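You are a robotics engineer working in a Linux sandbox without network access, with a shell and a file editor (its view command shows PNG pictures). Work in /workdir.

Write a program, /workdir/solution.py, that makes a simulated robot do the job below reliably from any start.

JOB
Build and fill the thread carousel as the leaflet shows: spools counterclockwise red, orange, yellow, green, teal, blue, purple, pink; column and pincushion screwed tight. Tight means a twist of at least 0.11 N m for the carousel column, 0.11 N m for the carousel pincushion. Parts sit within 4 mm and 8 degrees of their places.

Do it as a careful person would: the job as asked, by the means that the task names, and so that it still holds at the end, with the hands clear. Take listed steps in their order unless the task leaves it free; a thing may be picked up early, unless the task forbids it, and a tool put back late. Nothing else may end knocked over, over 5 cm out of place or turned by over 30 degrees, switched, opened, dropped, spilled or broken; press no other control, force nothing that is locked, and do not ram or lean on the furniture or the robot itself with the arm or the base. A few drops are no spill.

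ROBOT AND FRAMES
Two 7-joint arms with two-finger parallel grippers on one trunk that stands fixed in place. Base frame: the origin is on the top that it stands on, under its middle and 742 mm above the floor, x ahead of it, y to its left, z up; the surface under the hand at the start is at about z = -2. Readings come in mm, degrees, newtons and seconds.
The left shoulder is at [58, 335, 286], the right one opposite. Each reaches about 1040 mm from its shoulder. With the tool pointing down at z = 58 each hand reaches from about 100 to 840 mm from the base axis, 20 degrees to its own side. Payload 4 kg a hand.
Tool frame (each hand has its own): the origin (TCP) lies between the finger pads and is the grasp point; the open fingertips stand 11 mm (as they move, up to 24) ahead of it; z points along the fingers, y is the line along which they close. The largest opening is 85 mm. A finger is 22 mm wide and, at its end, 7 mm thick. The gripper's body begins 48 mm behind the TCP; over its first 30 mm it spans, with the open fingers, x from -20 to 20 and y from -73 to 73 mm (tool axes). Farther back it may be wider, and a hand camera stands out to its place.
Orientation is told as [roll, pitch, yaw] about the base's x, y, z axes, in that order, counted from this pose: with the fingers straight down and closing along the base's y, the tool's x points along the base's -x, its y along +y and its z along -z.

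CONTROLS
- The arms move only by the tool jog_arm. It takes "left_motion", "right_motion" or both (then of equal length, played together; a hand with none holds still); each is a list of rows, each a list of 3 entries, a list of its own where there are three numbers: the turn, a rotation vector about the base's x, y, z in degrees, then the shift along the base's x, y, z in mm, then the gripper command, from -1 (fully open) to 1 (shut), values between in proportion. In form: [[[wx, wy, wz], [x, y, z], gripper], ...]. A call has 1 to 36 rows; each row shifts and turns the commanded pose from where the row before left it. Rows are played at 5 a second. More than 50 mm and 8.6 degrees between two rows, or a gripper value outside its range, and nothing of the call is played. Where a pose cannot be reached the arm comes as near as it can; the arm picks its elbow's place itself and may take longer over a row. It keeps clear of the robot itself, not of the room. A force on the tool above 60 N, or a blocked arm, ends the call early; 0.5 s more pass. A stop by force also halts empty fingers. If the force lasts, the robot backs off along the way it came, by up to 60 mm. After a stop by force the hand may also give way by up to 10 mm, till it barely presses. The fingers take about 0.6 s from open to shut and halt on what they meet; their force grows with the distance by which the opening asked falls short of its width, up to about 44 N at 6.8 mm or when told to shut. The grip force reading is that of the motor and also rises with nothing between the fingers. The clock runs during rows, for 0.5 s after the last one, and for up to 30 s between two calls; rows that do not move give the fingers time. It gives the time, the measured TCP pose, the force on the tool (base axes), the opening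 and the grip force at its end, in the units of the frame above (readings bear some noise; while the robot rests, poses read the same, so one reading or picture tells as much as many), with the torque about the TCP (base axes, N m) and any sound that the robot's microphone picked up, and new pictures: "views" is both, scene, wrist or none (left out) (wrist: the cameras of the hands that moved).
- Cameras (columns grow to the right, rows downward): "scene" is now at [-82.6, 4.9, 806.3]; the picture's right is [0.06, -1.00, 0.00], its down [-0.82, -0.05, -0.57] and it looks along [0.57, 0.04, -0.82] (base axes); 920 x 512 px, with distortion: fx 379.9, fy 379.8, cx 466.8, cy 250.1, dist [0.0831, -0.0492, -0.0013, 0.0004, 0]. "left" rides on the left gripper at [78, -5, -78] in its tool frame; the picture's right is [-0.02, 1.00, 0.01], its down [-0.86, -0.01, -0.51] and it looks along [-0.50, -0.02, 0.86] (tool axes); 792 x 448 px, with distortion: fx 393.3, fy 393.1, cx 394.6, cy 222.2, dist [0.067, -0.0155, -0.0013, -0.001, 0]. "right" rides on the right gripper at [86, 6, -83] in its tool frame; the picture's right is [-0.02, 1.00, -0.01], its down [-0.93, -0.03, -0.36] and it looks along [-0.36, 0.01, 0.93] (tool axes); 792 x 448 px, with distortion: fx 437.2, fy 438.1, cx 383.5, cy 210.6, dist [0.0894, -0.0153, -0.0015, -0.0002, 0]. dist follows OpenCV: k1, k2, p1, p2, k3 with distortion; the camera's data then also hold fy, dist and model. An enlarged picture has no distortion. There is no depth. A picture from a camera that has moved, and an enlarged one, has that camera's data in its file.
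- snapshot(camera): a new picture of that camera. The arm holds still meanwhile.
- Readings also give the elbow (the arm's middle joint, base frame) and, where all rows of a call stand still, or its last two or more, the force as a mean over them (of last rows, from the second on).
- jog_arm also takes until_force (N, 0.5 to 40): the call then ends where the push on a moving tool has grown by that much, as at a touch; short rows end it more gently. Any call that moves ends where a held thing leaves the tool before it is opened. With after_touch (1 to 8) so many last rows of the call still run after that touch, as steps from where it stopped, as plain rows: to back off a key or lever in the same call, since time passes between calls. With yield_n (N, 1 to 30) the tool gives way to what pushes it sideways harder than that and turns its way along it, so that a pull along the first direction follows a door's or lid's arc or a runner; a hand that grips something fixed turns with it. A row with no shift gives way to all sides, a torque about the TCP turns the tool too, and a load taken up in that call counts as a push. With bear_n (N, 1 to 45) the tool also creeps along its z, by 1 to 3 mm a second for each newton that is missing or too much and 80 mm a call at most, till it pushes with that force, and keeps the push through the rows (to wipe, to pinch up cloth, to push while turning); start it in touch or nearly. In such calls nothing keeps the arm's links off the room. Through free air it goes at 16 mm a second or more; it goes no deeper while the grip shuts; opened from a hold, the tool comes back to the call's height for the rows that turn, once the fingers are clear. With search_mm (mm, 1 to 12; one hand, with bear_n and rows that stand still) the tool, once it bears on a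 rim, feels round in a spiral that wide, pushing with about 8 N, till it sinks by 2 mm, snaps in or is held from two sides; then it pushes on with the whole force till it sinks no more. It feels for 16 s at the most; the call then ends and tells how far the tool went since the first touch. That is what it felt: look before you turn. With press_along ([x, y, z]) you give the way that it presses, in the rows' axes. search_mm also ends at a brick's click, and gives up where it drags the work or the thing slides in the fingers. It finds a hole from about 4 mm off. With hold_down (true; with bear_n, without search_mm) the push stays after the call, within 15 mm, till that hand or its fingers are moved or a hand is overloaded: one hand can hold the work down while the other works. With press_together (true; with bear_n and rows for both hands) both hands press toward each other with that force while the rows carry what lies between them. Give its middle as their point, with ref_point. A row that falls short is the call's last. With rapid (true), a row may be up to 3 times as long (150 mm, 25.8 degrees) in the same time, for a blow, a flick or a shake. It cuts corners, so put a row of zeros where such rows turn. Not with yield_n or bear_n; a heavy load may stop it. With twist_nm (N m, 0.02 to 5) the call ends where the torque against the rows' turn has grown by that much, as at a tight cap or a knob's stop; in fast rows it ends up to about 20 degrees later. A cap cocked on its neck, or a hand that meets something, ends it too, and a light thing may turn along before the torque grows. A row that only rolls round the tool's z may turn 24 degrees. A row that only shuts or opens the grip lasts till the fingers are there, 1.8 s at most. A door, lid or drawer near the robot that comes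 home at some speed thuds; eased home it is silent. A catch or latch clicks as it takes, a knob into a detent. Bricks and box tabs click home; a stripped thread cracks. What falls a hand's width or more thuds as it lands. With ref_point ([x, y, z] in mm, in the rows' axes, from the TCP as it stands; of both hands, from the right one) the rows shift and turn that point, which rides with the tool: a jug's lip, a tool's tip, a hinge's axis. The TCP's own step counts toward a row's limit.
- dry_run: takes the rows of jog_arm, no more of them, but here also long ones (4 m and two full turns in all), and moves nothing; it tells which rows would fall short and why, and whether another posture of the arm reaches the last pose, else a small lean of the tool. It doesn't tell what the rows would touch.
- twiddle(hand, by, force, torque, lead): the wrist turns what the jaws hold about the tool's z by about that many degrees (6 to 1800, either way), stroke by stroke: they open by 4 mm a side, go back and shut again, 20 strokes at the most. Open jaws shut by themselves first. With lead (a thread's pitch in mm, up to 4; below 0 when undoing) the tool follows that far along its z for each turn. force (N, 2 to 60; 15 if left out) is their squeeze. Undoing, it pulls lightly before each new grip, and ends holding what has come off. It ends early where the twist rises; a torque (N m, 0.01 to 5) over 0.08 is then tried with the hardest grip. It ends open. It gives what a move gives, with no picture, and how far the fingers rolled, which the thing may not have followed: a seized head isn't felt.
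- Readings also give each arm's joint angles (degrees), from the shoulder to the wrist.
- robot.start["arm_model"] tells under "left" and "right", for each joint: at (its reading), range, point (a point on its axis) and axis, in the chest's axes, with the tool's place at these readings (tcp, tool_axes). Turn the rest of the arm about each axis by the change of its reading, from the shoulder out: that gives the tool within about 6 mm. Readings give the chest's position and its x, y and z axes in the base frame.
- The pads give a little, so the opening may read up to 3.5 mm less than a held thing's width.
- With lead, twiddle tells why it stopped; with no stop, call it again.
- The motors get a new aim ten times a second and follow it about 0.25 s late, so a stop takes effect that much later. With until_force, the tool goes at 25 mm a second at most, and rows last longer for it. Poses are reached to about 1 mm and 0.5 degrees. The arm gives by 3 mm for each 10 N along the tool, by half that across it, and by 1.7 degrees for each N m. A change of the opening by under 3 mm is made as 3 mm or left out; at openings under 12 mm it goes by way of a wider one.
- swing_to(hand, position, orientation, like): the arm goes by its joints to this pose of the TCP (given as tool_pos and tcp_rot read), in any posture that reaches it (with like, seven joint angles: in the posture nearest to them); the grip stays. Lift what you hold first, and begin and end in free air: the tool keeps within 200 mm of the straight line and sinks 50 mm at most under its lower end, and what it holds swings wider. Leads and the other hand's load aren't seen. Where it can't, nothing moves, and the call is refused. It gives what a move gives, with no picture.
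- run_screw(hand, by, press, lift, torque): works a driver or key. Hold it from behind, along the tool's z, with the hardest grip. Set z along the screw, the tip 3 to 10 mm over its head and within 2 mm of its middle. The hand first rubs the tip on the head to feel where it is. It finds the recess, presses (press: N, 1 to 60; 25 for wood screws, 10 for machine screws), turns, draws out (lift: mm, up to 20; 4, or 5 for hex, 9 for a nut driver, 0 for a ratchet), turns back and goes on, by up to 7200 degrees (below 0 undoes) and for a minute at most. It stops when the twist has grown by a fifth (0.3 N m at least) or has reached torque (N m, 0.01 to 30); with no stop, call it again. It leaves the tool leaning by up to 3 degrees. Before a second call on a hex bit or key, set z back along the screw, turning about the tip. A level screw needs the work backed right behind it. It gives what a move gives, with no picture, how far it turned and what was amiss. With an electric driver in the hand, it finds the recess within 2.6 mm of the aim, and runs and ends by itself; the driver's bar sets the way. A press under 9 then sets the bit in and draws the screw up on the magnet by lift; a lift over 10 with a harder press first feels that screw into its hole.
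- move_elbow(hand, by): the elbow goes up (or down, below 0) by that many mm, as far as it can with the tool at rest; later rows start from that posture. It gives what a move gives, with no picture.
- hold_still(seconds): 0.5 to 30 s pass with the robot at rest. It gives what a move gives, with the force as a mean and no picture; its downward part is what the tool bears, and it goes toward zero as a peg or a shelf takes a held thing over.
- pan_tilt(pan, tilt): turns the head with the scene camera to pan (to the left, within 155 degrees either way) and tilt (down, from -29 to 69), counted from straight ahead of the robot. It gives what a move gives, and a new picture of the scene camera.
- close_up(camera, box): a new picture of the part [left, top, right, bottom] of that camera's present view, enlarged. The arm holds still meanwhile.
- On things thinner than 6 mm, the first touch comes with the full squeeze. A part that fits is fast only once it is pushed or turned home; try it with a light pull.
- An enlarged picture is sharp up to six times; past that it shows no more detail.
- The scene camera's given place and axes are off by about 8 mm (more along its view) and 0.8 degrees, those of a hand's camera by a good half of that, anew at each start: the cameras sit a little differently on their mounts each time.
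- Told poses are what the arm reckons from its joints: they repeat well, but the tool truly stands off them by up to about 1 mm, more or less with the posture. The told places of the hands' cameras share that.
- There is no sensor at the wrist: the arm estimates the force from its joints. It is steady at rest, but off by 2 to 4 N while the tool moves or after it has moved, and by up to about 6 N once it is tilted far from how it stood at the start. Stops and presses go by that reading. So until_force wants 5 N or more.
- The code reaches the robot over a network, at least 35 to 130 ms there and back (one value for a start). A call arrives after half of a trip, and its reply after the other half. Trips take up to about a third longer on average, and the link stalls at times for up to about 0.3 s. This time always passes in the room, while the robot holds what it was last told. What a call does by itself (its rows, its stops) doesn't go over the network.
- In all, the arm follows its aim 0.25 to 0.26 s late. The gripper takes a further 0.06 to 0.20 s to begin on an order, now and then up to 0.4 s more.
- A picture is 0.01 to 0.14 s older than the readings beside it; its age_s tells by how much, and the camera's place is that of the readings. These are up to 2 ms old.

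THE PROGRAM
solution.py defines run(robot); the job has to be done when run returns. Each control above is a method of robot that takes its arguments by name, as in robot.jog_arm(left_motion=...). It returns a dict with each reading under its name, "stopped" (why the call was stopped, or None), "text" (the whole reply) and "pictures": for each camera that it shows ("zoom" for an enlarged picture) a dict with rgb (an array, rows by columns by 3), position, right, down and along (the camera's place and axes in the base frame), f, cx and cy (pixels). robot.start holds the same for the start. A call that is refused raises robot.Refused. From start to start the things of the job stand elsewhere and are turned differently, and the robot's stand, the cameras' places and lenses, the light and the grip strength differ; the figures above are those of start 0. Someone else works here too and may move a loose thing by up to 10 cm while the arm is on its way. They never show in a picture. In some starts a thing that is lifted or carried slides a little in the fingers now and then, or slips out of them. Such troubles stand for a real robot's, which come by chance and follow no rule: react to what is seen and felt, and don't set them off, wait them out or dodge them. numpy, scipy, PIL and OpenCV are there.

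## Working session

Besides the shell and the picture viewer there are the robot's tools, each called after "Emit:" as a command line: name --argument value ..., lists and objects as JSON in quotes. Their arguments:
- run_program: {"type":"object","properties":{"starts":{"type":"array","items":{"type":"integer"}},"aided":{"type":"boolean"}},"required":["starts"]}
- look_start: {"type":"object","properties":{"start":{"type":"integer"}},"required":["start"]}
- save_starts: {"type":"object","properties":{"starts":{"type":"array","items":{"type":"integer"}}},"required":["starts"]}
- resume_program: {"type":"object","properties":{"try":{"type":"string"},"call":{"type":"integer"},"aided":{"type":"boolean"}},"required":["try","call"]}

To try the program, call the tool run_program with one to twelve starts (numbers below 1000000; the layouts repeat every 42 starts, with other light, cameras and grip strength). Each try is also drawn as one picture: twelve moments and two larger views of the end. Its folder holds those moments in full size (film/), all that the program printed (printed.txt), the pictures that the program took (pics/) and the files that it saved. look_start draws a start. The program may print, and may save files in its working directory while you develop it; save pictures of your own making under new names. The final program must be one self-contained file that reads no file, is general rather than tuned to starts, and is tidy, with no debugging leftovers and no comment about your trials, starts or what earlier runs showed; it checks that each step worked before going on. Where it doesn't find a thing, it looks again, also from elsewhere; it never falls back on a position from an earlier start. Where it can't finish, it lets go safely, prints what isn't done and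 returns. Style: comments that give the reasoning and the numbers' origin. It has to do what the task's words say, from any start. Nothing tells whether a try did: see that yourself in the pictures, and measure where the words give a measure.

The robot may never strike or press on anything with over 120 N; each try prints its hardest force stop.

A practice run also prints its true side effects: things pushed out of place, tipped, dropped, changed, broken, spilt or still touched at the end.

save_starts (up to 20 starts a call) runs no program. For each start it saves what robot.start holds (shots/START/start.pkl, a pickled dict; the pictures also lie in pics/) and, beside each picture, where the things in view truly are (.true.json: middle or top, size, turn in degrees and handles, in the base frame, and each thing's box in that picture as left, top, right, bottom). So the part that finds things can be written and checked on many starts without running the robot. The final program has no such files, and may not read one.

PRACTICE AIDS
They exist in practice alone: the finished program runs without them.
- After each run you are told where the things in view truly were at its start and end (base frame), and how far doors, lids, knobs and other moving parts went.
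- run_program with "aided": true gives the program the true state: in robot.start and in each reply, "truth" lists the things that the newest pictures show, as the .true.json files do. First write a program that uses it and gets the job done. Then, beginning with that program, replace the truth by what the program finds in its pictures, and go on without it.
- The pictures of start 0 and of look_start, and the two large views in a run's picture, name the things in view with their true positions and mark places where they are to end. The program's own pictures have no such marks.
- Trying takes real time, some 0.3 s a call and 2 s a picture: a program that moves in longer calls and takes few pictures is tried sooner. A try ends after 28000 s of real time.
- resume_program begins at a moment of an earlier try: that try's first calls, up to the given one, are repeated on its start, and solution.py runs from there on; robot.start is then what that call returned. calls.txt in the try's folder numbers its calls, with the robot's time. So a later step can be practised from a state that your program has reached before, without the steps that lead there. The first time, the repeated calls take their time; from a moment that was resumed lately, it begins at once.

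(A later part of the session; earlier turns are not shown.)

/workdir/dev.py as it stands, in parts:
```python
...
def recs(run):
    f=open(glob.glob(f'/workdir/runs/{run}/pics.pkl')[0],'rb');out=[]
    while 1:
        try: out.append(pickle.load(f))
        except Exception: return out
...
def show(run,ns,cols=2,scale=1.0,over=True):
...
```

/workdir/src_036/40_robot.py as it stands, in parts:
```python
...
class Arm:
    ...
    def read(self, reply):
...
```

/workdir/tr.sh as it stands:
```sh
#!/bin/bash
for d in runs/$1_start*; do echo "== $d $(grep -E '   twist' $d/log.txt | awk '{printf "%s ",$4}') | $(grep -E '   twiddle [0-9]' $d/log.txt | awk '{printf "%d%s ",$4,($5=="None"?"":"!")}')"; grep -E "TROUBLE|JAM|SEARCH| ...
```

Emit:
run_program --starts '[37,31,34,33,36,39,73,76]' --aided true

```text
start 37: the program ran to its end; ended at 1379 s after 486 calls; force stops 0; side effects: none; picture: runs/037_start37/film.png
truly, at the start (base frame, mm): carousel base middle [519.0, 13.0, 45.0], turned -131.0 degrees; bearing ring middle [628.0, -371.0, 14.0], turned -85.0 degrees; large turntable middle [447.0, -277.0, 28.0], turned -24.0 degrees; carousel spool middle [357.0, 35.0, 30.0], turned 18.0 degrees; carousel spool middle [602.0, 129.0, 30.0], turned -164.0 degrees; carousel spool middle [601.0, 257.0, 30.0], turned -156.0 degrees; carousel spool middle [372.0, 173.0, 30.0], turned 12.0 degrees; carousel spool middle [498.0, 149.0, 30.0], turned 169.0 degrees; carousel spool middle [540.0, 203.0, 30.0], turned -151.0 degrees; carousel spool middle [387.0, 74.0, 30.0], turned 149.0 degrees; carousel spool middle [686.0, 209.0, 13.0], turned -90.0 degrees; small turntable middle [439.0, 348.0, 22.0], turned -161.0 degrees; carousel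 bobbin middle [427.0, -123.0, 14.0], turned 176.0 degrees; carousel thimble middle [341.0, -91.0, 7.0], turned 89.0 degrees; carousel bobbin middle [640.0, -37.0, 14.0], turned 63.0 degrees; carousel thimble middle [619.0, 296.0, 19.0], turned -103.0 degrees
truly, at the end (base frame, mm): carousel base middle [519.0, 13.0, 45.0], turned -131.0 degrees; large turntable middle [519.0, 13.0, 60.0], turned 3.0 degrees; carousel spool middle [357.0, 35.0, 30.0], turned 18.0 degrees; carousel spool middle [602.0, 129.0, 30.0], turned -164.0 degrees; carousel spool middle [601.0, 257.0, 30.0], turned -156.0 degrees; carousel spool middle [372.0, 173.0, 30.0], turned 12.0 degrees; carousel spool middle [498.0, 149.0, 30.0], turned 169.0 degrees; carousel spool middle [540.0, 203.0, 30.0], turned -151.0 degrees; carousel spool middle [387.0, 74.0, 30.0], turned 149.0 degrees; carousel spool middle [686.0, 209.0, 13.0], turned -90.0 degrees; small turntable middle [439.0, 348.0, 22.0], turned -161.0 degrees; carousel bobbin middle [427.0, -123.0, 14.0], turned 176.0 degrees; carousel thimble middle [341.0, -91.0, 7.0], turned 89.0 degrees; carousel bobbin middle [623.0, -374.0, 14.0], turned 24.0 degrees; carousel thimble middle [619.0, 296.0, 19.0], turned -103.0 degrees; carousel bobbin middle [533.0, -156.0, 14.0], turned -170.0 degrees
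Stopped because no red spool is in view. Not yet on the carousel: red spool, orange spool, yellow spool, green spool, teal spool, blue spool, purple spool, pink spool, column, small turntable, bobbin, bobbin, bobbin, thimble, thimble, thimble, collar, pincushion.
[486] END 2 of 20

start 31: the program ran to its end; ended at 1548 s after 664 calls; force stops 0; side effects: none; picture: runs/037_start31/film.png
truly, at the start (base frame, mm): carousel base middle [436.0, -35.0, 39.0], turned 122.0 degrees; bearing ring middle [498.0, -183.0, 7.0], turned 8.0 degrees; large turntable middle [606.0, -266.0, 21.0], turned 32.0 degrees; carousel spool middle [417.0, 226.0, 23.0], turned 107.0 degrees; carousel spool middle [289.0, 79.0, 23.0], turned 0.0 degrees; carousel spool middle [357.0, 325.0, 23.0], turned -77.0 degrees; carousel spool middle [519.0, 132.0, 23.0], turned 158.0 degrees; carousel spool middle [412.0, -162.0, 23.0], turned -4.0 degrees; carousel spool middle [376.0, 152.0, 23.0], turned -81.0 degrees; carousel spool middle [256.0, 45.0, 23.0], turned 89.0 degrees; carousel spool middle [410.0, 124.0, 23.0], turned -14.0 degrees; small turntable middle [226.0, 230.0, 15.0], turned -17.0 degrees; carousel bobbin middle [712.0, -126.0, 7.0], turned 171.0 degrees; carousel thimble middle [154.0, 101.0, 1.0], turned 131.0 degrees; carousel bobbin middle [663.0, -110.0, 7.0], turned 161.0 degrees; carousel thimble middle [312.0, 297.0, 12.0], turned -108.0 degrees
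truly, at the end (base frame, mm): carousel base middle [437.0, -33.0, 39.0], turned 112.0 degrees; bearing ring middle [437.0, -33.0, 27.0], turned 10.0 degrees; large turntable middle [437.0, -33.0, 53.0], turned 53.0 degrees; carousel spool middle [478.0, 21.0, 64.0], turned 80.0 degrees; carousel spool middle [428.0, 35.0, 64.0], turned -37.0 degrees; carousel spool middle [382.0, 8.0, 64.0], turned -93.0 degrees; carousel spool middle [370.0, -42.0, 64.0], turned 111.0 degrees; carousel spool middle [396.0, -87.0, 64.0], turned -12.0 degrees; carousel spool middle [446.0, -101.0, 64.0], turned -110.0 degrees; carousel spool middle [491.0, -74.0, 64.0], turned 131.0 degrees; carousel spool middle [504.0, -24.0, 64.0], turned -52.0 degrees; small turntable middle [437.0, -33.0, 128.0], turned -61.0 degrees; carousel bobbin middle [458.0, -71.0, 128.0], turned 99.0 degrees; carousel thimble middle [481.0, -33.0, 133.0], turned 37.0 degrees; carousel bobbin middle [393.0, -32.0, 128.0], turned 170.0 degrees; carousel thimble middle [415.0, -70.0, 133.0], turned -118.0 degrees
[664] END 20 of 20

start 34: the program ran to its end; ended at 1434 s after 596 calls; force stops 0; side effects: none; picture: runs/037_start34/film.png
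truly, at the start (base frame, mm): carousel base middle [467.0, -97.0, 45.0], turned 102.0 degrees; bearing ring middle [781.0, -224.0, 14.0], turned -43.0 degrees; large turntable middle [672.0, -279.0, 28.0], turned 152.0 degrees; carousel spool middle [444.0, 89.0, 30.0], turned -121.0 degrees; carousel spool middle [322.0, 237.0, 30.0], turned -41.0 degrees; carousel spool middle [335.0, 143.0, 30.0], turned 30.0 degrees; carousel spool middle [313.0, 41.0, 30.0], turned -76.0 degrees; carousel spool middle [569.0, 84.0, 30.0], turned -96.0 degrees; carousel spool middle [392.0, 106.0, 30.0], turned -143.0 degrees; carousel spool middle [418.0, 198.0, 30.0], turned 10.0 degrees; carousel spool middle [667.0, 50.0, 13.0], turned 124.0 degrees; small turntable middle [223.0, 158.0, 22.0], turned -69.0 degrees; carousel bobbin middle [547.0, -222.0, 14.0], turned 94.0 degrees; carousel thimble middle [252.0, 62.0, 19.0], turned 55.0 degrees; carousel bobbin middle [524.0, -266.0, 14.0], turned 119.0 degrees; carousel thimble middle [381.0, 68.0, 19.0], turned 55.0 degrees
truly, at the end (base frame, mm): carousel base middle [467.0, -97.0, 45.0], turned 99.0 degrees; bearing ring middle [467.0, -97.0, 34.0], turned -37.0 degrees; large turntable middle [467.0, -97.0, 60.0], turned 166.0 degrees; carousel spool middle [525.0, -62.0, 71.0], turned -140.0 degrees; carousel spool middle [484.0, -31.0, 71.0], turned -102.0 degrees; carousel spool middle [433.0, -38.0, 71.0], turned -12.0 degrees; carousel spool middle [401.0, -80.0, 71.0], turned -98.0 degrees; carousel spool middle [408.0, -132.0, 71.0], turned -79.0 degrees; carousel spool middle [450.0, -163.0, 71.0], turned 165.0 degrees; carousel spool middle [501.0, -156.0, 71.0], turned -22.0 degrees; carousel spool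 middle [533.0, -113.0, 71.0], turned -176.0 degrees; small turntable middle [467.0, -97.0, 135.0], turned -111.0 degrees; carousel bobbin middle [439.0, -63.0, 135.0], turned 83.0 degrees; carousel thimble middle [482.0, -56.0, 140.0], turned 53.0 degrees; carousel bobbin middle [510.0, -90.0, 135.0], turned 145.0 degrees; carousel thimble middle [423.0, -104.0, 140.0], turned 12.0 degrees
[596] END 20 of 20

start 33: the program ran to its end; ended at 1520 s after 667 calls; force stops 0; side effects: none; picture: runs/037_start33/film.png
truly, at the start (base frame, mm): carousel base middle [481.0, 44.0, 47.0], turned 169.0 degrees; bearing ring middle [644.0, -424.0, 6.0], turned 101.0 degrees; large turntable middle [442.0, -296.0, 30.0], turned 13.0 degrees; carousel spool middle [567.0, 181.0, 32.0], turned 3.0 degrees; carousel spool middle [624.0, 21.0, 32.0], turned 43.0 degrees; carousel spool middle [635.0, 51.0, 32.0], turned -46.0 degrees; carousel spool middle [640.0, 353.0, 32.0], turned -75.0 degrees; carousel spool middle [546.0, 324.0, 32.0], turned -151.0 degrees; carousel spool middle [503.0, 175.0, 32.0], turned 157.0 degrees; carousel spool middle [569.0, 354.0, 32.0], turned 73.0 degrees; carousel spool middle [619.0, 240.0, 32.0], turned 102.0 degrees; small turntable middle [429.0, 310.0, 24.0], turned -20.0 degrees; carousel bobbin middle [533.0, -223.0, 16.0], turned -134.0 degrees; carousel thimble middle [369.0, 114.0, 21.0], turned -1.0 degrees; carousel bobbin middle [506.0, -186.0, 16.0], turned -78.0 degrees; carousel thimble middle [428.0, -138.0, 21.0], turned -72.0 degrees
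truly, at the end (base frame, mm): carousel base middle [480.0, 45.0, 47.0], turned 166.0 degrees; large turntable middle [481.0, 45.0, 62.0], turned 66.0 degrees; carousel spool middle [508.0, 107.0, 73.0], turned -10.0 degrees; carousel spool middle [456.0, 109.0, 73.0], turned 21.0 degrees; carousel spool middle [419.0, 73.0, 73.0], turned -19.0 degrees; carousel spool middle [418.0, 20.0, 73.0], turned -127.0 degrees; carousel spool middle [453.0, -17.0, 73.0], turned 170.0 degrees; carousel spool middle [505.0, -18.0, 73.0], turned -177.0 degrees; carousel spool middle [543.0, 18.0, 73.0], turned 75.0 degrees; carousel spool middle [544.0, 70.0, 73.0], turned 59.0 degrees; small turntable middle [481.0, 46.0, 137.0], turned -51.0 degrees; carousel bobbin middle [508.0, 12.0, 137.0], turned -165.0 degrees; carousel thimble middle [524.0, 53.0, 142.0], turned -43.0 degrees; carousel bobbin middle [437.0, 39.0, 137.0], turned -58.0 degrees; carousel thimble middle [465.0, 5.0, 142.0], turned -34.0 degrees; carousel bobbin middle [496.0, 87.0, 137.0], turned 161.0 degrees
[667] END 20 of 20

start 36: the program ran to its end; ended at 2150 s after 841 calls; force stops 0; side effects: none; picture: runs/037_start36/film.png
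truly, at the start (base frame, mm): carousel base middle [515.0, -64.0, 46.0], turned 103.0 degrees; bearing ring middle [626.0, -436.0, 14.0], turned -169.0 degrees; large turntable middle [424.0, -317.0, 28.0], turned 178.0 degrees; carousel spool middle [387.0, -38.0, 30.0], turned 154.0 degrees; carousel spool middle [421.0, 144.0, 30.0], turned -1.0 degrees; carousel spool middle [536.0, 124.0, 30.0], turned 85.0 degrees; carousel spool middle [666.0, -66.0, 30.0], turned -99.0 degrees; carousel spool middle [673.0, 283.0, 30.0], turned 78.0 degrees; carousel spool middle [721.0, 164.0, 13.0], turned 92.0 degrees; carousel spool middle [642.0, 86.0, 30.0], turned -143.0 degrees; carousel spool middle [703.0, -34.0, 13.0], turned 77.0 degrees; small turntable middle [510.0, 362.0, 19.0], turned -30.0 degrees; carousel bobbin middle [639.0, -273.0, 14.0], turned -138.0 degrees; carousel thimble middle [574.0, 158.0, 19.0], turned -114.0 degrees; carousel bobbin middle [625.0, -226.0, 14.0], turned 104.0 degrees; carousel thimble middle [391.0, 313.0, 7.0], turned 77.0 degrees
truly, at the end (base frame, mm): carousel base middle [515.0, -63.0, 46.0], turned 98.0 degrees; large turntable middle [515.0, -63.0, 60.0], turned -162.0 degrees; carousel spool middle [579.0, -42.0, 71.0], turned 132.0 degrees; carousel spool middle [546.0, -2.0, 71.0], turned -63.0 degrees; carousel spool middle [494.0, 2.0, 71.0], turned 73.0 degrees; carousel spool middle [455.0, -32.0, 71.0], turned -90.0 degrees; carousel spool middle [451.0, -84.0, 71.0], turned 27.0 degrees; carousel spool middle [485.0, -123.0, 71.0], turned -74.0 degrees; carousel spool middle [536.0, -127.0, 71.0], turned -141.0 degrees; carousel spool middle [575.0, -94.0, 71.0], turned 121.0 degrees; small turntable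 middle [515.0, -62.0, 135.0], turned -95.0 degrees; carousel bobbin middle [555.0, -44.0, 135.0], turned -113.0 degrees; carousel thimble middle [520.0, -19.0, 140.0], turned 171.0 degrees; carousel bobbin middle [480.0, -37.0, 135.0], turned 99.0 degrees; carousel thimble middle [551.0, -88.0, 140.0], turned -86.0 degrees; carousel bobbin middle [511.0, -106.0, 135.0], turned -141.0 degrees
[841] END 20 of 20

start 39: the program ran to its end; ended at 1632 s after 681 calls; force stops 0; side effects: none; picture: runs/037_start39/film.png
truly, at the start (base frame, mm): carousel base middle [448.0, 31.0, 43.0], turned 36.0 degrees; bearing ring middle [603.0, -280.0, 11.0], turned -50.0 degrees; large turntable middle [445.0, -239.0, 25.0], turned -147.0 degrees; carousel spool middle [608.0, 204.0, 27.0], turned 28.0 degrees; carousel spool middle [505.0, 154.0, 27.0], turned 52.0 degrees; carousel spool middle [665.0, 372.0, 27.0], turned -177.0 degrees; carousel spool middle [710.0, 136.0, 10.0], turned -99.0 degrees; carousel spool middle [407.0, 221.0, 27.0], turned 143.0 degrees; carousel spool middle [663.0, 203.0, 27.0], turned 88.0 degrees; carousel spool middle [591.0, 372.0, 27.0], turned 54.0 degrees; carousel spool middle [566.0, 258.0, 27.0], turned -132.0 degrees; small turntable middle [436.0, 410.0, 19.0], turned 17.0 degrees; carousel bobbin middle [600.0, -148.0, 11.0], turned 104.0 degrees; carousel thimble middle [653.0, 8.0, 16.0], turned 63.0 degrees; carousel bobbin middle [458.0, 197.0, 11.0], turned 77.0 degrees; carousel thimble middle [417.0, 284.0, 16.0], turned 112.0 degrees
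truly, at the end (base frame, mm): carousel base middle [447.0, 31.0, 43.0], turned 35.0 degrees; large turntable middle [447.0, 31.0, 57.0], turned -115.0 degrees; carousel spool middle [511.0, 54.0, 68.0], turned 5.0 degrees; carousel spool middle [476.0, 93.0, 68.0], turned 26.0 degrees; carousel spool middle [425.0, 95.0, 68.0], turned 142.0 degrees; carousel spool middle [386.0, 60.0, 68.0], turned -65.0 degrees; carousel spool middle [383.0, 7.0, 68.0], turned 101.0 degrees; carousel spool middle [418.0, -31.0, 68.0], turned 57.0 degrees; carousel spool middle [470.0, -33.0, 68.0], turned 2.0 degrees; carousel spool middle [509.0, 2.0, 68.0], turned 137.0 degrees; small turntable middle [447.0, 30.0, 132.0], turned -32.0 degrees; carousel bobbin middle [449.0, 74.0, 132.0], turned -176.0 degrees; carousel thimble middle [486.0, 51.0, 137.0], turned 61.0 degrees; carousel bobbin middle [484.0, 7.0, 132.0], turned 58.0 degrees; carousel thimble middle [410.0, 53.0, 137.0], turned 81.0 degrees; carousel bobbin middle [408.0, 10.0, 132.0], turned 168.0 degrees
[681] END 20 of 20

start 73: the program ran to its end; ended at 1603 s after 677 calls; force stops 0; side effects: none; picture: runs/037_start73/film.png
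truly, at the start (base frame, mm): carousel base middle [436.0, -35.0, 39.0], turned 122.0 degrees; bearing ring middle [498.0, -183.0, 7.0], turned 8.0 degrees; large turntable middle [606.0, -266.0, 21.0], turned 32.0 degrees; carousel spool middle [417.0, 226.0, 23.0], turned 107.0 degrees; carousel spool middle [289.0, 79.0, 23.0], turned 0.0 degrees; carousel spool middle [357.0, 325.0, 23.0], turned -77.0 degrees; carousel spool middle [519.0, 132.0, 23.0], turned 158.0 degrees; carousel spool middle [412.0, -162.0, 23.0], turned -4.0 degrees; carousel spool middle [376.0, 152.0, 23.0], turned -81.0 degrees; carousel spool middle [256.0, 45.0, 23.0], turned 89.0 degrees; carousel spool middle [410.0, 124.0, 23.0], turned -14.0 degrees; small turntable middle [226.0, 230.0, 15.0], turned -17.0 degrees; carousel bobbin middle [712.0, -126.0, 7.0], turned 171.0 degrees; carousel thimble middle [154.0, 101.0, 1.0], turned 131.0 degrees; carousel bobbin middle [663.0, -110.0, 7.0], turned 161.0 degrees; carousel thimble middle [312.0, 297.0, 12.0], turned -108.0 degrees
truly, at the end (base frame, mm): carousel base middle [437.0, -34.0, 39.0], turned 114.0 degrees; large turntable middle [438.0, -34.0, 53.0], turned 54.0 degrees; carousel spool middle [478.0, 21.0, 64.0], turned 80.0 degrees; carousel spool middle [427.0, 34.0, 64.0], turned -36.0 degrees; carousel spool middle [383.0, 6.0, 64.0], turned -83.0 degrees; carousel spool middle [371.0, -44.0, 64.0], turned 120.0 degrees; carousel spool middle [397.0, -89.0, 64.0], turned -10.0 degrees; carousel spool middle [448.0, -101.0, 64.0], turned -88.0 degrees; carousel spool middle [492.0, -74.0, 64.0], turned 133.0 degrees; carousel spool middle [505.0, -23.0, 64.0], turned -40.0 degrees; small turntable middle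 [438.0, -34.0, 128.0], turned -58.0 degrees; carousel bobbin middle [461.0, -71.0, 128.0], turned -129.0 degrees; carousel thimble middle [481.0, -33.0, 133.0], turned -88.0 degrees; carousel bobbin middle [394.0, -36.0, 128.0], turned 175.0 degrees; carousel thimble middle [417.0, -72.0, 133.0], turned -108.0 degrees; carousel bobbin middle [458.0, 4.0, 128.0], turned 44.0 degrees
[677] END 20 of 20

start 76: the program ran to its end; ended at 1569 s after 644 calls; force stops 0; side effects: none; picture: runs/037_start76/film.png
truly, at the start (base frame, mm): carousel base middle [467.0, -97.0, 45.0], turned 102.0 degrees; bearing ring middle [781.0, -224.0, 14.0], turned -43.0 degrees; large turntable middle [672.0, -279.0, 28.0], turned 152.0 degrees; carousel spool middle [444.0, 89.0, 30.0], turned -121.0 degrees; carousel spool middle [322.0, 237.0, 30.0], turned -41.0 degrees; carousel spool middle [335.0, 143.0, 30.0], turned 30.0 degrees; carousel spool middle [313.0, 41.0, 30.0], turned -76.0 degrees; carousel spool middle [569.0, 84.0, 30.0], turned -96.0 degrees; carousel spool middle [392.0, 106.0, 30.0], turned -143.0 degrees; carousel spool middle [418.0, 198.0, 30.0], turned 10.0 degrees; carousel spool middle [667.0, 50.0, 13.0], turned 124.0 degrees; small turntable middle [223.0, 158.0, 22.0], turned -69.0 degrees; carousel bobbin middle [547.0, -222.0, 14.0], turned 94.0 degrees; carousel thimble middle [252.0, 62.0, 19.0], turned 55.0 degrees; carousel bobbin middle [524.0, -266.0, 14.0], turned 119.0 degrees; carousel thimble middle [381.0, 68.0, 19.0], turned 55.0 degrees
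truly, at the end (base frame, mm): carousel base middle [467.0, -97.0, 45.0], turned 98.0 degrees; bearing ring middle [467.0, -97.0, 34.0], turned -38.0 degrees; large turntable middle [467.0, -97.0, 60.0], turned 171.0 degrees; carousel spool middle [522.0, -57.0, 71.0], turned -146.0 degrees; carousel spool middle [478.0, -30.0, 71.0], turned -96.0 degrees; carousel spool middle [428.0, -42.0, 71.0], turned 5.0 degrees; carousel spool middle [401.0, -86.0, 71.0], turned -100.0 degrees; carousel spool middle [413.0, -137.0, 71.0], turned -69.0 degrees; carousel spool middle [456.0, -164.0, 71.0], turned 174.0 degrees; carousel spool middle [507.0, -152.0, 71.0], turned -23.0 degrees; carousel spool middle [535.0, -107.0, 71.0], turned -163.0 degrees; small turntable middle [467.0, -97.0, 135.0], turned -115.0 degrees; carousel bobbin middle [441.0, -61.0, 135.0], turned 78.0 degrees; carousel thimble middle [485.0, -58.0, 140.0], turned 59.0 degrees; carousel bobbin middle [510.0, -93.0, 135.0], turned 113.0 degrees; carousel thimble middle [423.0, -101.0, 140.0], turned 9.0 degrees
[644] END 20 of 20
```

```bash
cd /workdir && ./tr.sh 037 | cut -c1-160; sed -n '/checkpoint 2/,$p' runs/037_start37/log.txt | grep -v "sight\|checkpoint\|small turn" | cut -c1-200; python3 - <<'E'
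exec(open('dev.py').read())
R=[r for r in recs('037_start37') if r['tag']=='inspect red spool']
show('037_start37',[R[0]['n']],2)
E
```

```text
== runs/037_start31 0.25 0.25 0.28 0.66  | 920 682! 930 501! 
[491 1062s] TROUBLE the left hand has no free way to [155. 140.  44.]
[550 1212s] TROUBLE the thimble is not where it was
== runs/037_start33 0.10 0.20 0.20 0.36  | 910 616! 2! 900 501! 
[124 278s] TROUBLE the large turntable slipped
[453 1056s] TROUBLE no bobbin is in view
[587 1276s] TROUBLE the collar slipped
== runs/037_start34 0.33 0.63  | 930 682! 930 502! 
== runs/037_start36 0.45 0.57  | 910 682! 910 502! 
[130 364s] TROUBLE the collar slipped
[218 626s] TROUBLE the large turntable is not where it was
[553 1464s] TROUBLE no small turntable is in view
== runs/037_start37  | 
[136 297s] TROUBLE the red spool is not where it was
[200 480s] TROUBLE no red spool is in view
[231 586s] TROUBLE the red spool is not where it was
[294 768s] TROUBLE no red spool is in view
[325 872s] TROUBLE the red spool is not where it was
[389 1056s] TROUBLE no red spool is in view
[420 1158s] TROUBLE the red spool is not where it was
[484 1341s] TROUBLE no red spool is in view
== runs/037_start39 0.25 0.17 0.11 0.54  | 910 644! 17! 910 502! 
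[204 441s] TROUBLE the green spool slipped
[454 1080s] TROUBLE the bobbin slipped
== runs/037_start73 0.18 0.17 0.22 0.53  | 920 682! 1! 930 501! 
[484 1052s] TROUBLE the left hand has no free way to [156. 140.  43.]
[516 1118s] TROUBLE the thimble is hemmed in
[546 1196s] TROUBLE the thimble is hemmed in
== runs/037_start76 0.23 0.14 0.23 0.80  | 930 681! 2! 920 512! 
[517 1192s] TROUBLE the thimble is not where it was
[136 297s] inspect red spool 0.78 moved [30.8 38.4  0.2] tilt 0
[136 297s] TROUBLE the red spool is not where it was
[200 480s] survey 17 / 18 30 pink spool [687. 209.  13.] t90 e1.8; thimble [342. -92.   7.] t87 e0.8 margin (8, 'purple')
[200 480s] TROUBLE no red spool is in view
[227 550s] survey 18 / 18 14 pink spool [687. 209.  13.] t90 e1.8; thimble [342. -92.   7.] t87 e0.7 margin (11, 'pink')
[231 586s] inspect red spool 0.76 moved [30.5 38.4  0.2] tilt 0
[231 586s] TROUBLE the red spool is not where it was
[294 768s] survey 17 / 18 30 pink spool [687. 209.  12.] t90 e1.9; thimble [342. -92.   7.] t88 e0.9 margin (9, 'purple')
[294 768s] TROUBLE no red spool is in view
[321 838s] survey 18 / 18 14 pink spool [687. 209.  12.] t90 e1.9; thimble [342. -92.   7.] t88 e0.9 margin (11, 'pink')
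[325 872s] inspect red spool 0.78 moved [30.6 38.6  0.1] tilt 0
[325 872s] TROUBLE the red spool is not where it was
[389 1056s] survey 17 / 18 30 pink spool [687. 209.  12.] t90 e1.9; thimble [342. -92.   7.] t88 e0.8 margin (9, 'purple')
[389 1056s] TROUBLE no red spool is in view
[416 1126s] survey 18 / 18 14 pink spool [687. 209.  12.] t90 e1.8; thimble [342. -92.   7.] t87 e0.7 margin (10, 'purple')
[420 1158s] inspect red spool 0.78 moved [30.8 38.5  0.3] tilt 0
[420 1158s] TROUBLE the red spool is not where it was
[484 1341s] survey 17 / 18 30 pink spool [687. 209.  12.] t90 e1.8; thimble [342. -92.   7.] t88 e0.9 margin (9, 'purple')
[484 1341s] TROUBLE no red spool is in view
[486 1379s] END 2 of 20
```

View /workdir/pics/m.png

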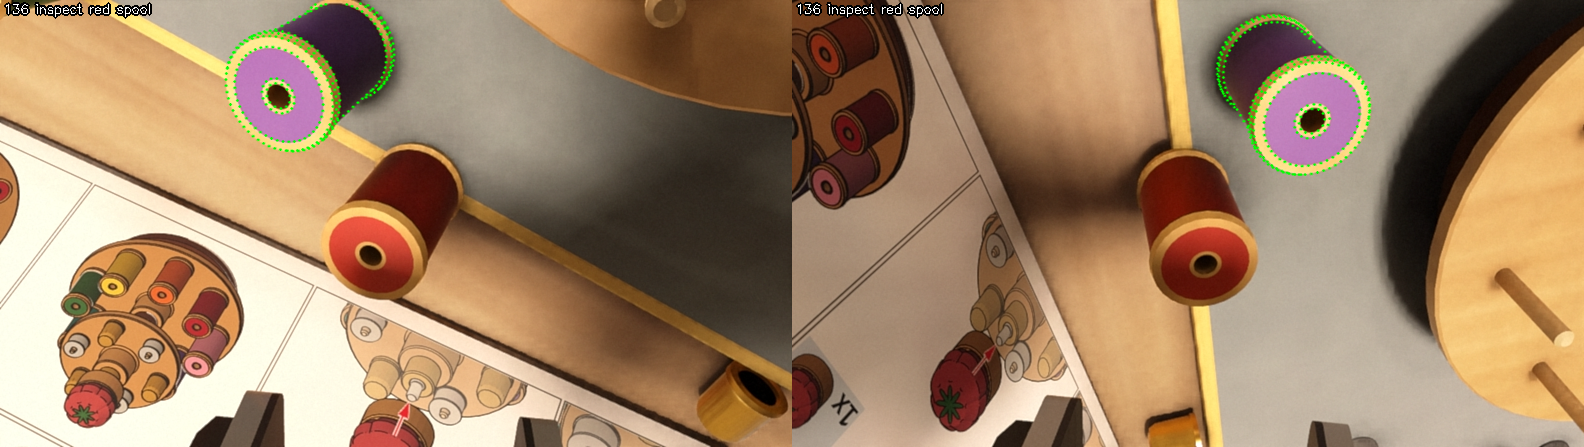

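```bash
cd /workdir && ls && wc -l src/*
```

```text
__pycache__
build.sh
data
dev.py
devlib.py
e1.py
e10.py
e2.py
e3.py
e4.py
e5.py
e6.py
e7.py
e8.py
e9.py
ed.py
ends.py
ends2.py
final.py
final_036.py
lint.py
mem.log
mkfinal.sh
mock.py
mon.log
mon.sh
mont.py
o1.txt
o2.txt
pics
rect.py
runs
sh.py
shots
showtruth.py
solution.py
src
src_030
src_032
src_036
start0
t1.py
t10.py
t11.py
t12.py
t13.py
t14.py
t15.py
t16.py
t17.py
t18.py
t19.py
t2.py
t20.py
t21.py
t22.py
t23.py
t24.py
t25.py
t26.py
t27.py
t28.py
t29.py
t3.py
t30.py
t31.py
t32.py
t33.py
t34.py
t35.py
t36.py
t37.py
t38.py
t39.py
t4.py
t40.py
t41.py
t42.py
t43.py
t44.py
t45.py
t46.py
t47.py
t48.py
t5.py
t6.py
t60.py
t61.py
t62.py
t63.py
t7.py
t8.py
t9.py
tail_drop.py
tail_final.py
tail_full.py
tail_grip.py
tail_probe.py
tail_res.py
tail_sv.py
tail_x.py
tr.sh
tune.py
vw.py
    21 src/00_head.py
    88 src/10_geometry.py
   140 src/20_shapes.py
    39 src/22_dims.py
   254 src/30_vision.py
   331 src/40_robot.py
   127 src/50_bench.py
   230 src/55_find.py
   195 src/60_plan.py
   225 src/70_job.py
   171 src/75_handle.py
   255 src/80_build.py
  2076 total
```

```bash
cd /workdir && cat src/75_handle*
```

```text
class Handler(Worker):
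    """Takes parts up, whatever way they lie."""

    def inspect(self, arm, part):
        """A close look at a part and its neighbours: anything may have been moved since the survey."""
        bench, shape = self.bench, part.shape
        plain = part.pose.tilt < 3 and bench.off_mat(part.middle) < -shape.radius / 2 and not bench.raised(part)
        past = () if bench.raised(part) or bench.roofed(part) else bench.built
        views = [(170 + shape.reach, 30 * side, 0.3 * side, past) for side in ([0] if plain else [-1, 1])]
        arm = next((hand for hand in (arm, *self.arms)
                    if all(plan_view(hand, bench, part.middle, *view) for view in views)), arm)
        pictures = [self.look(arm, ball(part.middle, shape.reach + 40), *view) for view in views]
        others, picture = bench.besides(part) + [bench.mat], pictures[-1]
        fit = locate(pictures[::-1], shape, [part.pose], 10, 1.0, others=others, tilt=10.0, height=2.0)
        if not shape.period:
            fit = settle(picture, pictures, shape, fit.pose, bench, others)
            if not plain or evidence(fit) < 0.6:
                anew = identify(picture, picture.project(part.middle), part.lowest, pictures, [shape], bench, others)
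                fit = max(fit, anew, key=evidence)
        log(f"inspect {part} {fit.score:.2f} moved {fit.pose.out(shape.middle) - part.middle} tilt {fit.pose.tilt:.0f}", level=2) #DEV
        keep_all(f"inspect {part}", pictures, bench, fit=(shape.name, fit.pose.p, fit.pose.R)) #DEV
        # A like part nearby is not this one. In the hand's shadow a faint fit will do, if it is on the spot.
        moved = norm(fit.pose.out(shape.middle) - part.middle)
        if not (moved < 15 and evidence(fit) > 0.2 or moved < 2.5 and fit.score > 0.28):
            bench.missed.append(part)
            raise Trouble(f"the {part} is not where it was")
        before, part.pose = part.pose, fit.pose
        bench.orient(part, before)

    def choose(self, parts, able, tight=False):
        """The arm, the part and the grasp that cost least and stand a close look, or None.
        An arm that is not among the `able` ones would have to pass the part on."""
        parts = [part for part in parts if tight or not self.bench.roofed(part)]
        for _ in range(3):
            pairs = [(max(grasp[0], 12 * (arm not in able)) + 1.5 * (arm is not self.active)
                      + norm(part.middle - arm.shoulder) / 150, arm, part) for part in parts for arm in self.arms
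                     if (grasp := plan_grasp(arm, part, self.bench, self.bench.besides(part), tight))]
            if not pairs:
                break
            _, arm, part = min(pairs, key=lambda pair: pair[0])
            self.inspect(arm, part)
            if grasp := plan_grasp(arm, part, self.bench, self.bench.besides(part), tight):
                return arm, part, grasp
        return None

    def pick(self, arm, part, grasp):
        """Takes the part and lifts it. Tells whether it is held along its axis."""
        bench, shape = self.bench, part.shape
        _, tool, opening = grasp
        arm.jaws(opening)
        back = tip_reach(opening) - tool.into(part.skin)[:, 2].min() + 14
        self.travel(arm, tool.shifted(-back * tool.axis))
        # A last look, from just above it.
        picture = arm.shoot(ball(part.middle, shape.reach + 12))
        fit = locate([picture], shape, [part.pose], 8, 0.8, others=bench.besides(part), tilt=1.0, height=0.3)
        moved = fit.pose.out(shape.middle) - part.middle
        log(f"pick {part} {arm.side} cost {grasp[0]:.1f} open {opening} score {fit.score:.2f} moved {moved}", level=2) #DEV
        keep_all(f"pick {part}", [picture], bench, fit=(shape.name, fit.pose.p, fit.pose.R)) #DEV
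        if fit.score < 0.25 or norm(moved) > 4:
            raise Trouble(f"the {part} is not where it was")
        tool, part.pose = tool.shifted(moved), part.pose.shifted(moved)
        if arm.feel(tool) > 2.5:
            log(f"   short {arm.tool.p - tool.p} F {arm.force}", level=2) #DEV
            bench.balked.append(tool)
            arm.move(arm.aim.shifted(-back * tool.axis))
            raise Trouble(f"the fingers met something on the way to the {part}")
        arm.jaws(0)
        log(f"   grip {arm.opening} at {arm.tool.p - tool.p} F {arm.force}", level=2) #DEV
        # The pads give, so the opening reads up to 3.5 mm under the width.
        if not -5.5 < arm.opening - width_of(shape, tool.inverse() @ part.pose) < 3:
            bench.balked.append(tool)
            arm.jaws(opening)
            arm.move(arm.aim.shifted(-back * tool.axis))
            raise Trouble(f"the fingers did not close on the {part}")
        arm.take(part)
        arm.move(plan_lift(arm, bench), stride=8.0)
        return angle(arm.held.axis, -UP) < 6

    def gauge(self, arm):
        """Sees how the part sits in the fingers, where it may have slid or swung."""
        part = arm.load
        picture = arm.shoot(ball(part.middle, part.shape.reach + 8))
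        # The pads hold it in their middle.
        centred = part.pose.shifted(-arm.tool.R[:, 1] * arm.tool.into(part.middle)[1])
        guesses = [centred.turned(arm.tool.R[:, 1] * swung, part.middle).shifted(UP * slid)
                   for swung in (0, -6, 6, -14, 14) for slid in (0, -3, 3, -7, -12, -18)]
        fit = refine([picture], part.shape, centred, 1.5, tilt=4.0, height=2.0)
        shifted = locate([picture], part.shape, guesses, 6, 0.7, 4, tilt=8.0, height=4.0)
        if shifted.score > 1.15 * fit.score:
            fit = shifted
        held = arm.tool.inverse() @ fit.pose
        log(f"   gauge {fit.score:.2f} foot {held.p} change {held.p - arm.held.p} lean {swing(-UP, held.axis)[:2]}", level=2) #DEV
        keep_all(f"gauge {part}", [picture], self.bench, fit=(part.shape.name, fit.pose.p, fit.pose.R), tool=(arm.tool.p, arm.tool.R)) #DEV
        if fit.score > 0.25:
            arm.held, part.pose = held, fit.pose

    def let_go(self, arm, opening):
        """Opens the fingers and draws them back until they are clear of the part."""
        part, arm.load = arm.load, None
        arm.jaws(opening)
        back = tip_reach(opening) - arm.tool.into(part.skin)[:, 2].min() + 16
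        arm.move(arm.aim.shifted(-back * arm.aim.axis), stride=12.0)

    def put_down(self, arm, next_arms):
        """Sets the held part on the mat, where one of `next_arms` can take it."""
        if not arm.slack:
            self.gauge(arm)
        tool, opening = plan_rest(arm, self.bench, next_arms)
        log(f"put down {arm.load} at {(tool @ arm.held).p} tilt {(tool @ arm.held).tilt:.0f} tool {tool.axis}") #DEV
        self.travel(arm, tool.shifted(UP * 16))
        arm.feel(tool.shifted(-UP * arm.slack))
        arm.load.pose = tool @ arm.held
        if arm.load.pose.tilt > 45:
            # Taking it the same way again would gain nothing.
            self.bench.balked.append(tool)
        log(f"   at {arm.tool.p - tool.p} F {arm.force} joints {arm.joints}", level=2) #DEV
        self.let_go(arm, opening)

    def set_aside(self, part, tight=False):
        """Moves the part to a free place. Tells whether there was room to take it."""
        if chosen := self.choose([part], self.arms, tight):
            self.pick(*chosen)
            self.put_down(chosen[0], self.arms)
        return bool(chosen)

    def clear_round_base(self):
        """What would be left under the large turntable's rim, or too close beside it, is moved out first.
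        Beside the finished carousel it is the hand's body that needs the room, no longer just a finger."""
        for part in list(self.bench.loose):
            apart = norm((part.middle - self.deck.middle)[:2]) - LARGE.radius
            needed = max(part.shape.radius + 6, 32 if part.shape in (SPOOL, COLUMN) else 50)
            if apart < needed and part.shape is not LARGE and not self.set_aside(part):
                self.make_room(part)
                if not self.set_aside(part, tight=True):
                    raise Trouble(f"the {part} is hemmed in")

    def make_room(self, part):
        """Moves what keeps the hands from this part: a loose neighbour, or else the carousel.
        Tells whether anything was moved."""
        bench = self.bench
        if not bench.roofed(part) and any(plan_grasp(arm, part, bench, bench.built) for arm in self.arms):
            neighbours = sorted(set(bench.loose) - {part}, key=lambda other: part.distance(other.skin).min())
            return any(self.set_aside(other) for other in neighbours[:3])
        if self.deck.shape.period and not bench.raised(part) and gap(part, bench.built, 70.0) < 70:
            for aside, arm in itertools.product((0, 30, -30, 60, -60, 90, -90), self.arms):
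                way = level(bearing(self.deck.middle - part.middle) + aside)
                if tool := plan_shove(arm, bench, way):
                    return self.shove(arm, tool, way)
        return False

    def shove(self, arm, tool, way):
        """Slides the carousel along the mat, or first moves what is in its way."""
        there = self.deck.middle + way * SHOVE
        for part in self.bench.loose:
            if (part.middle - there) @ way > 0 and norm((part.skin - there)[:, :2]).min() < LARGE.radius + 22:
                return self.set_aside(part)
        arm.jaws(SHOVE_OPENING)
        self.travel(arm, tool.shifted(UP * 30 - way * 10))
        if arm.feel(tool.shifted(-way * 10)) > 2.5:
            raise Trouble("the fingers met something on the way to the carousel's rim")
        # The carousel slides at about 10 N; three times that means that it has met something.
        arm.go(tool.shifted(way * SHOVE), stride=6.0, until_force=30)
        moved = way * max((arm.tool.p - tool.p) @ way, 0)
        log(f"SHOVE {moved} F {arm.force}") #DEV
        for part in self.bench.built:
            part.pose = part.pose.shifted(moved)
        arm.move(arm.aim.shifted(UP * 10 - way * 15), stride=8.0)
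        self.sight([self.look(arm, ball(self.deck.middle, self.deck.shape.reach + 20), 250)], 25)
        return True
```

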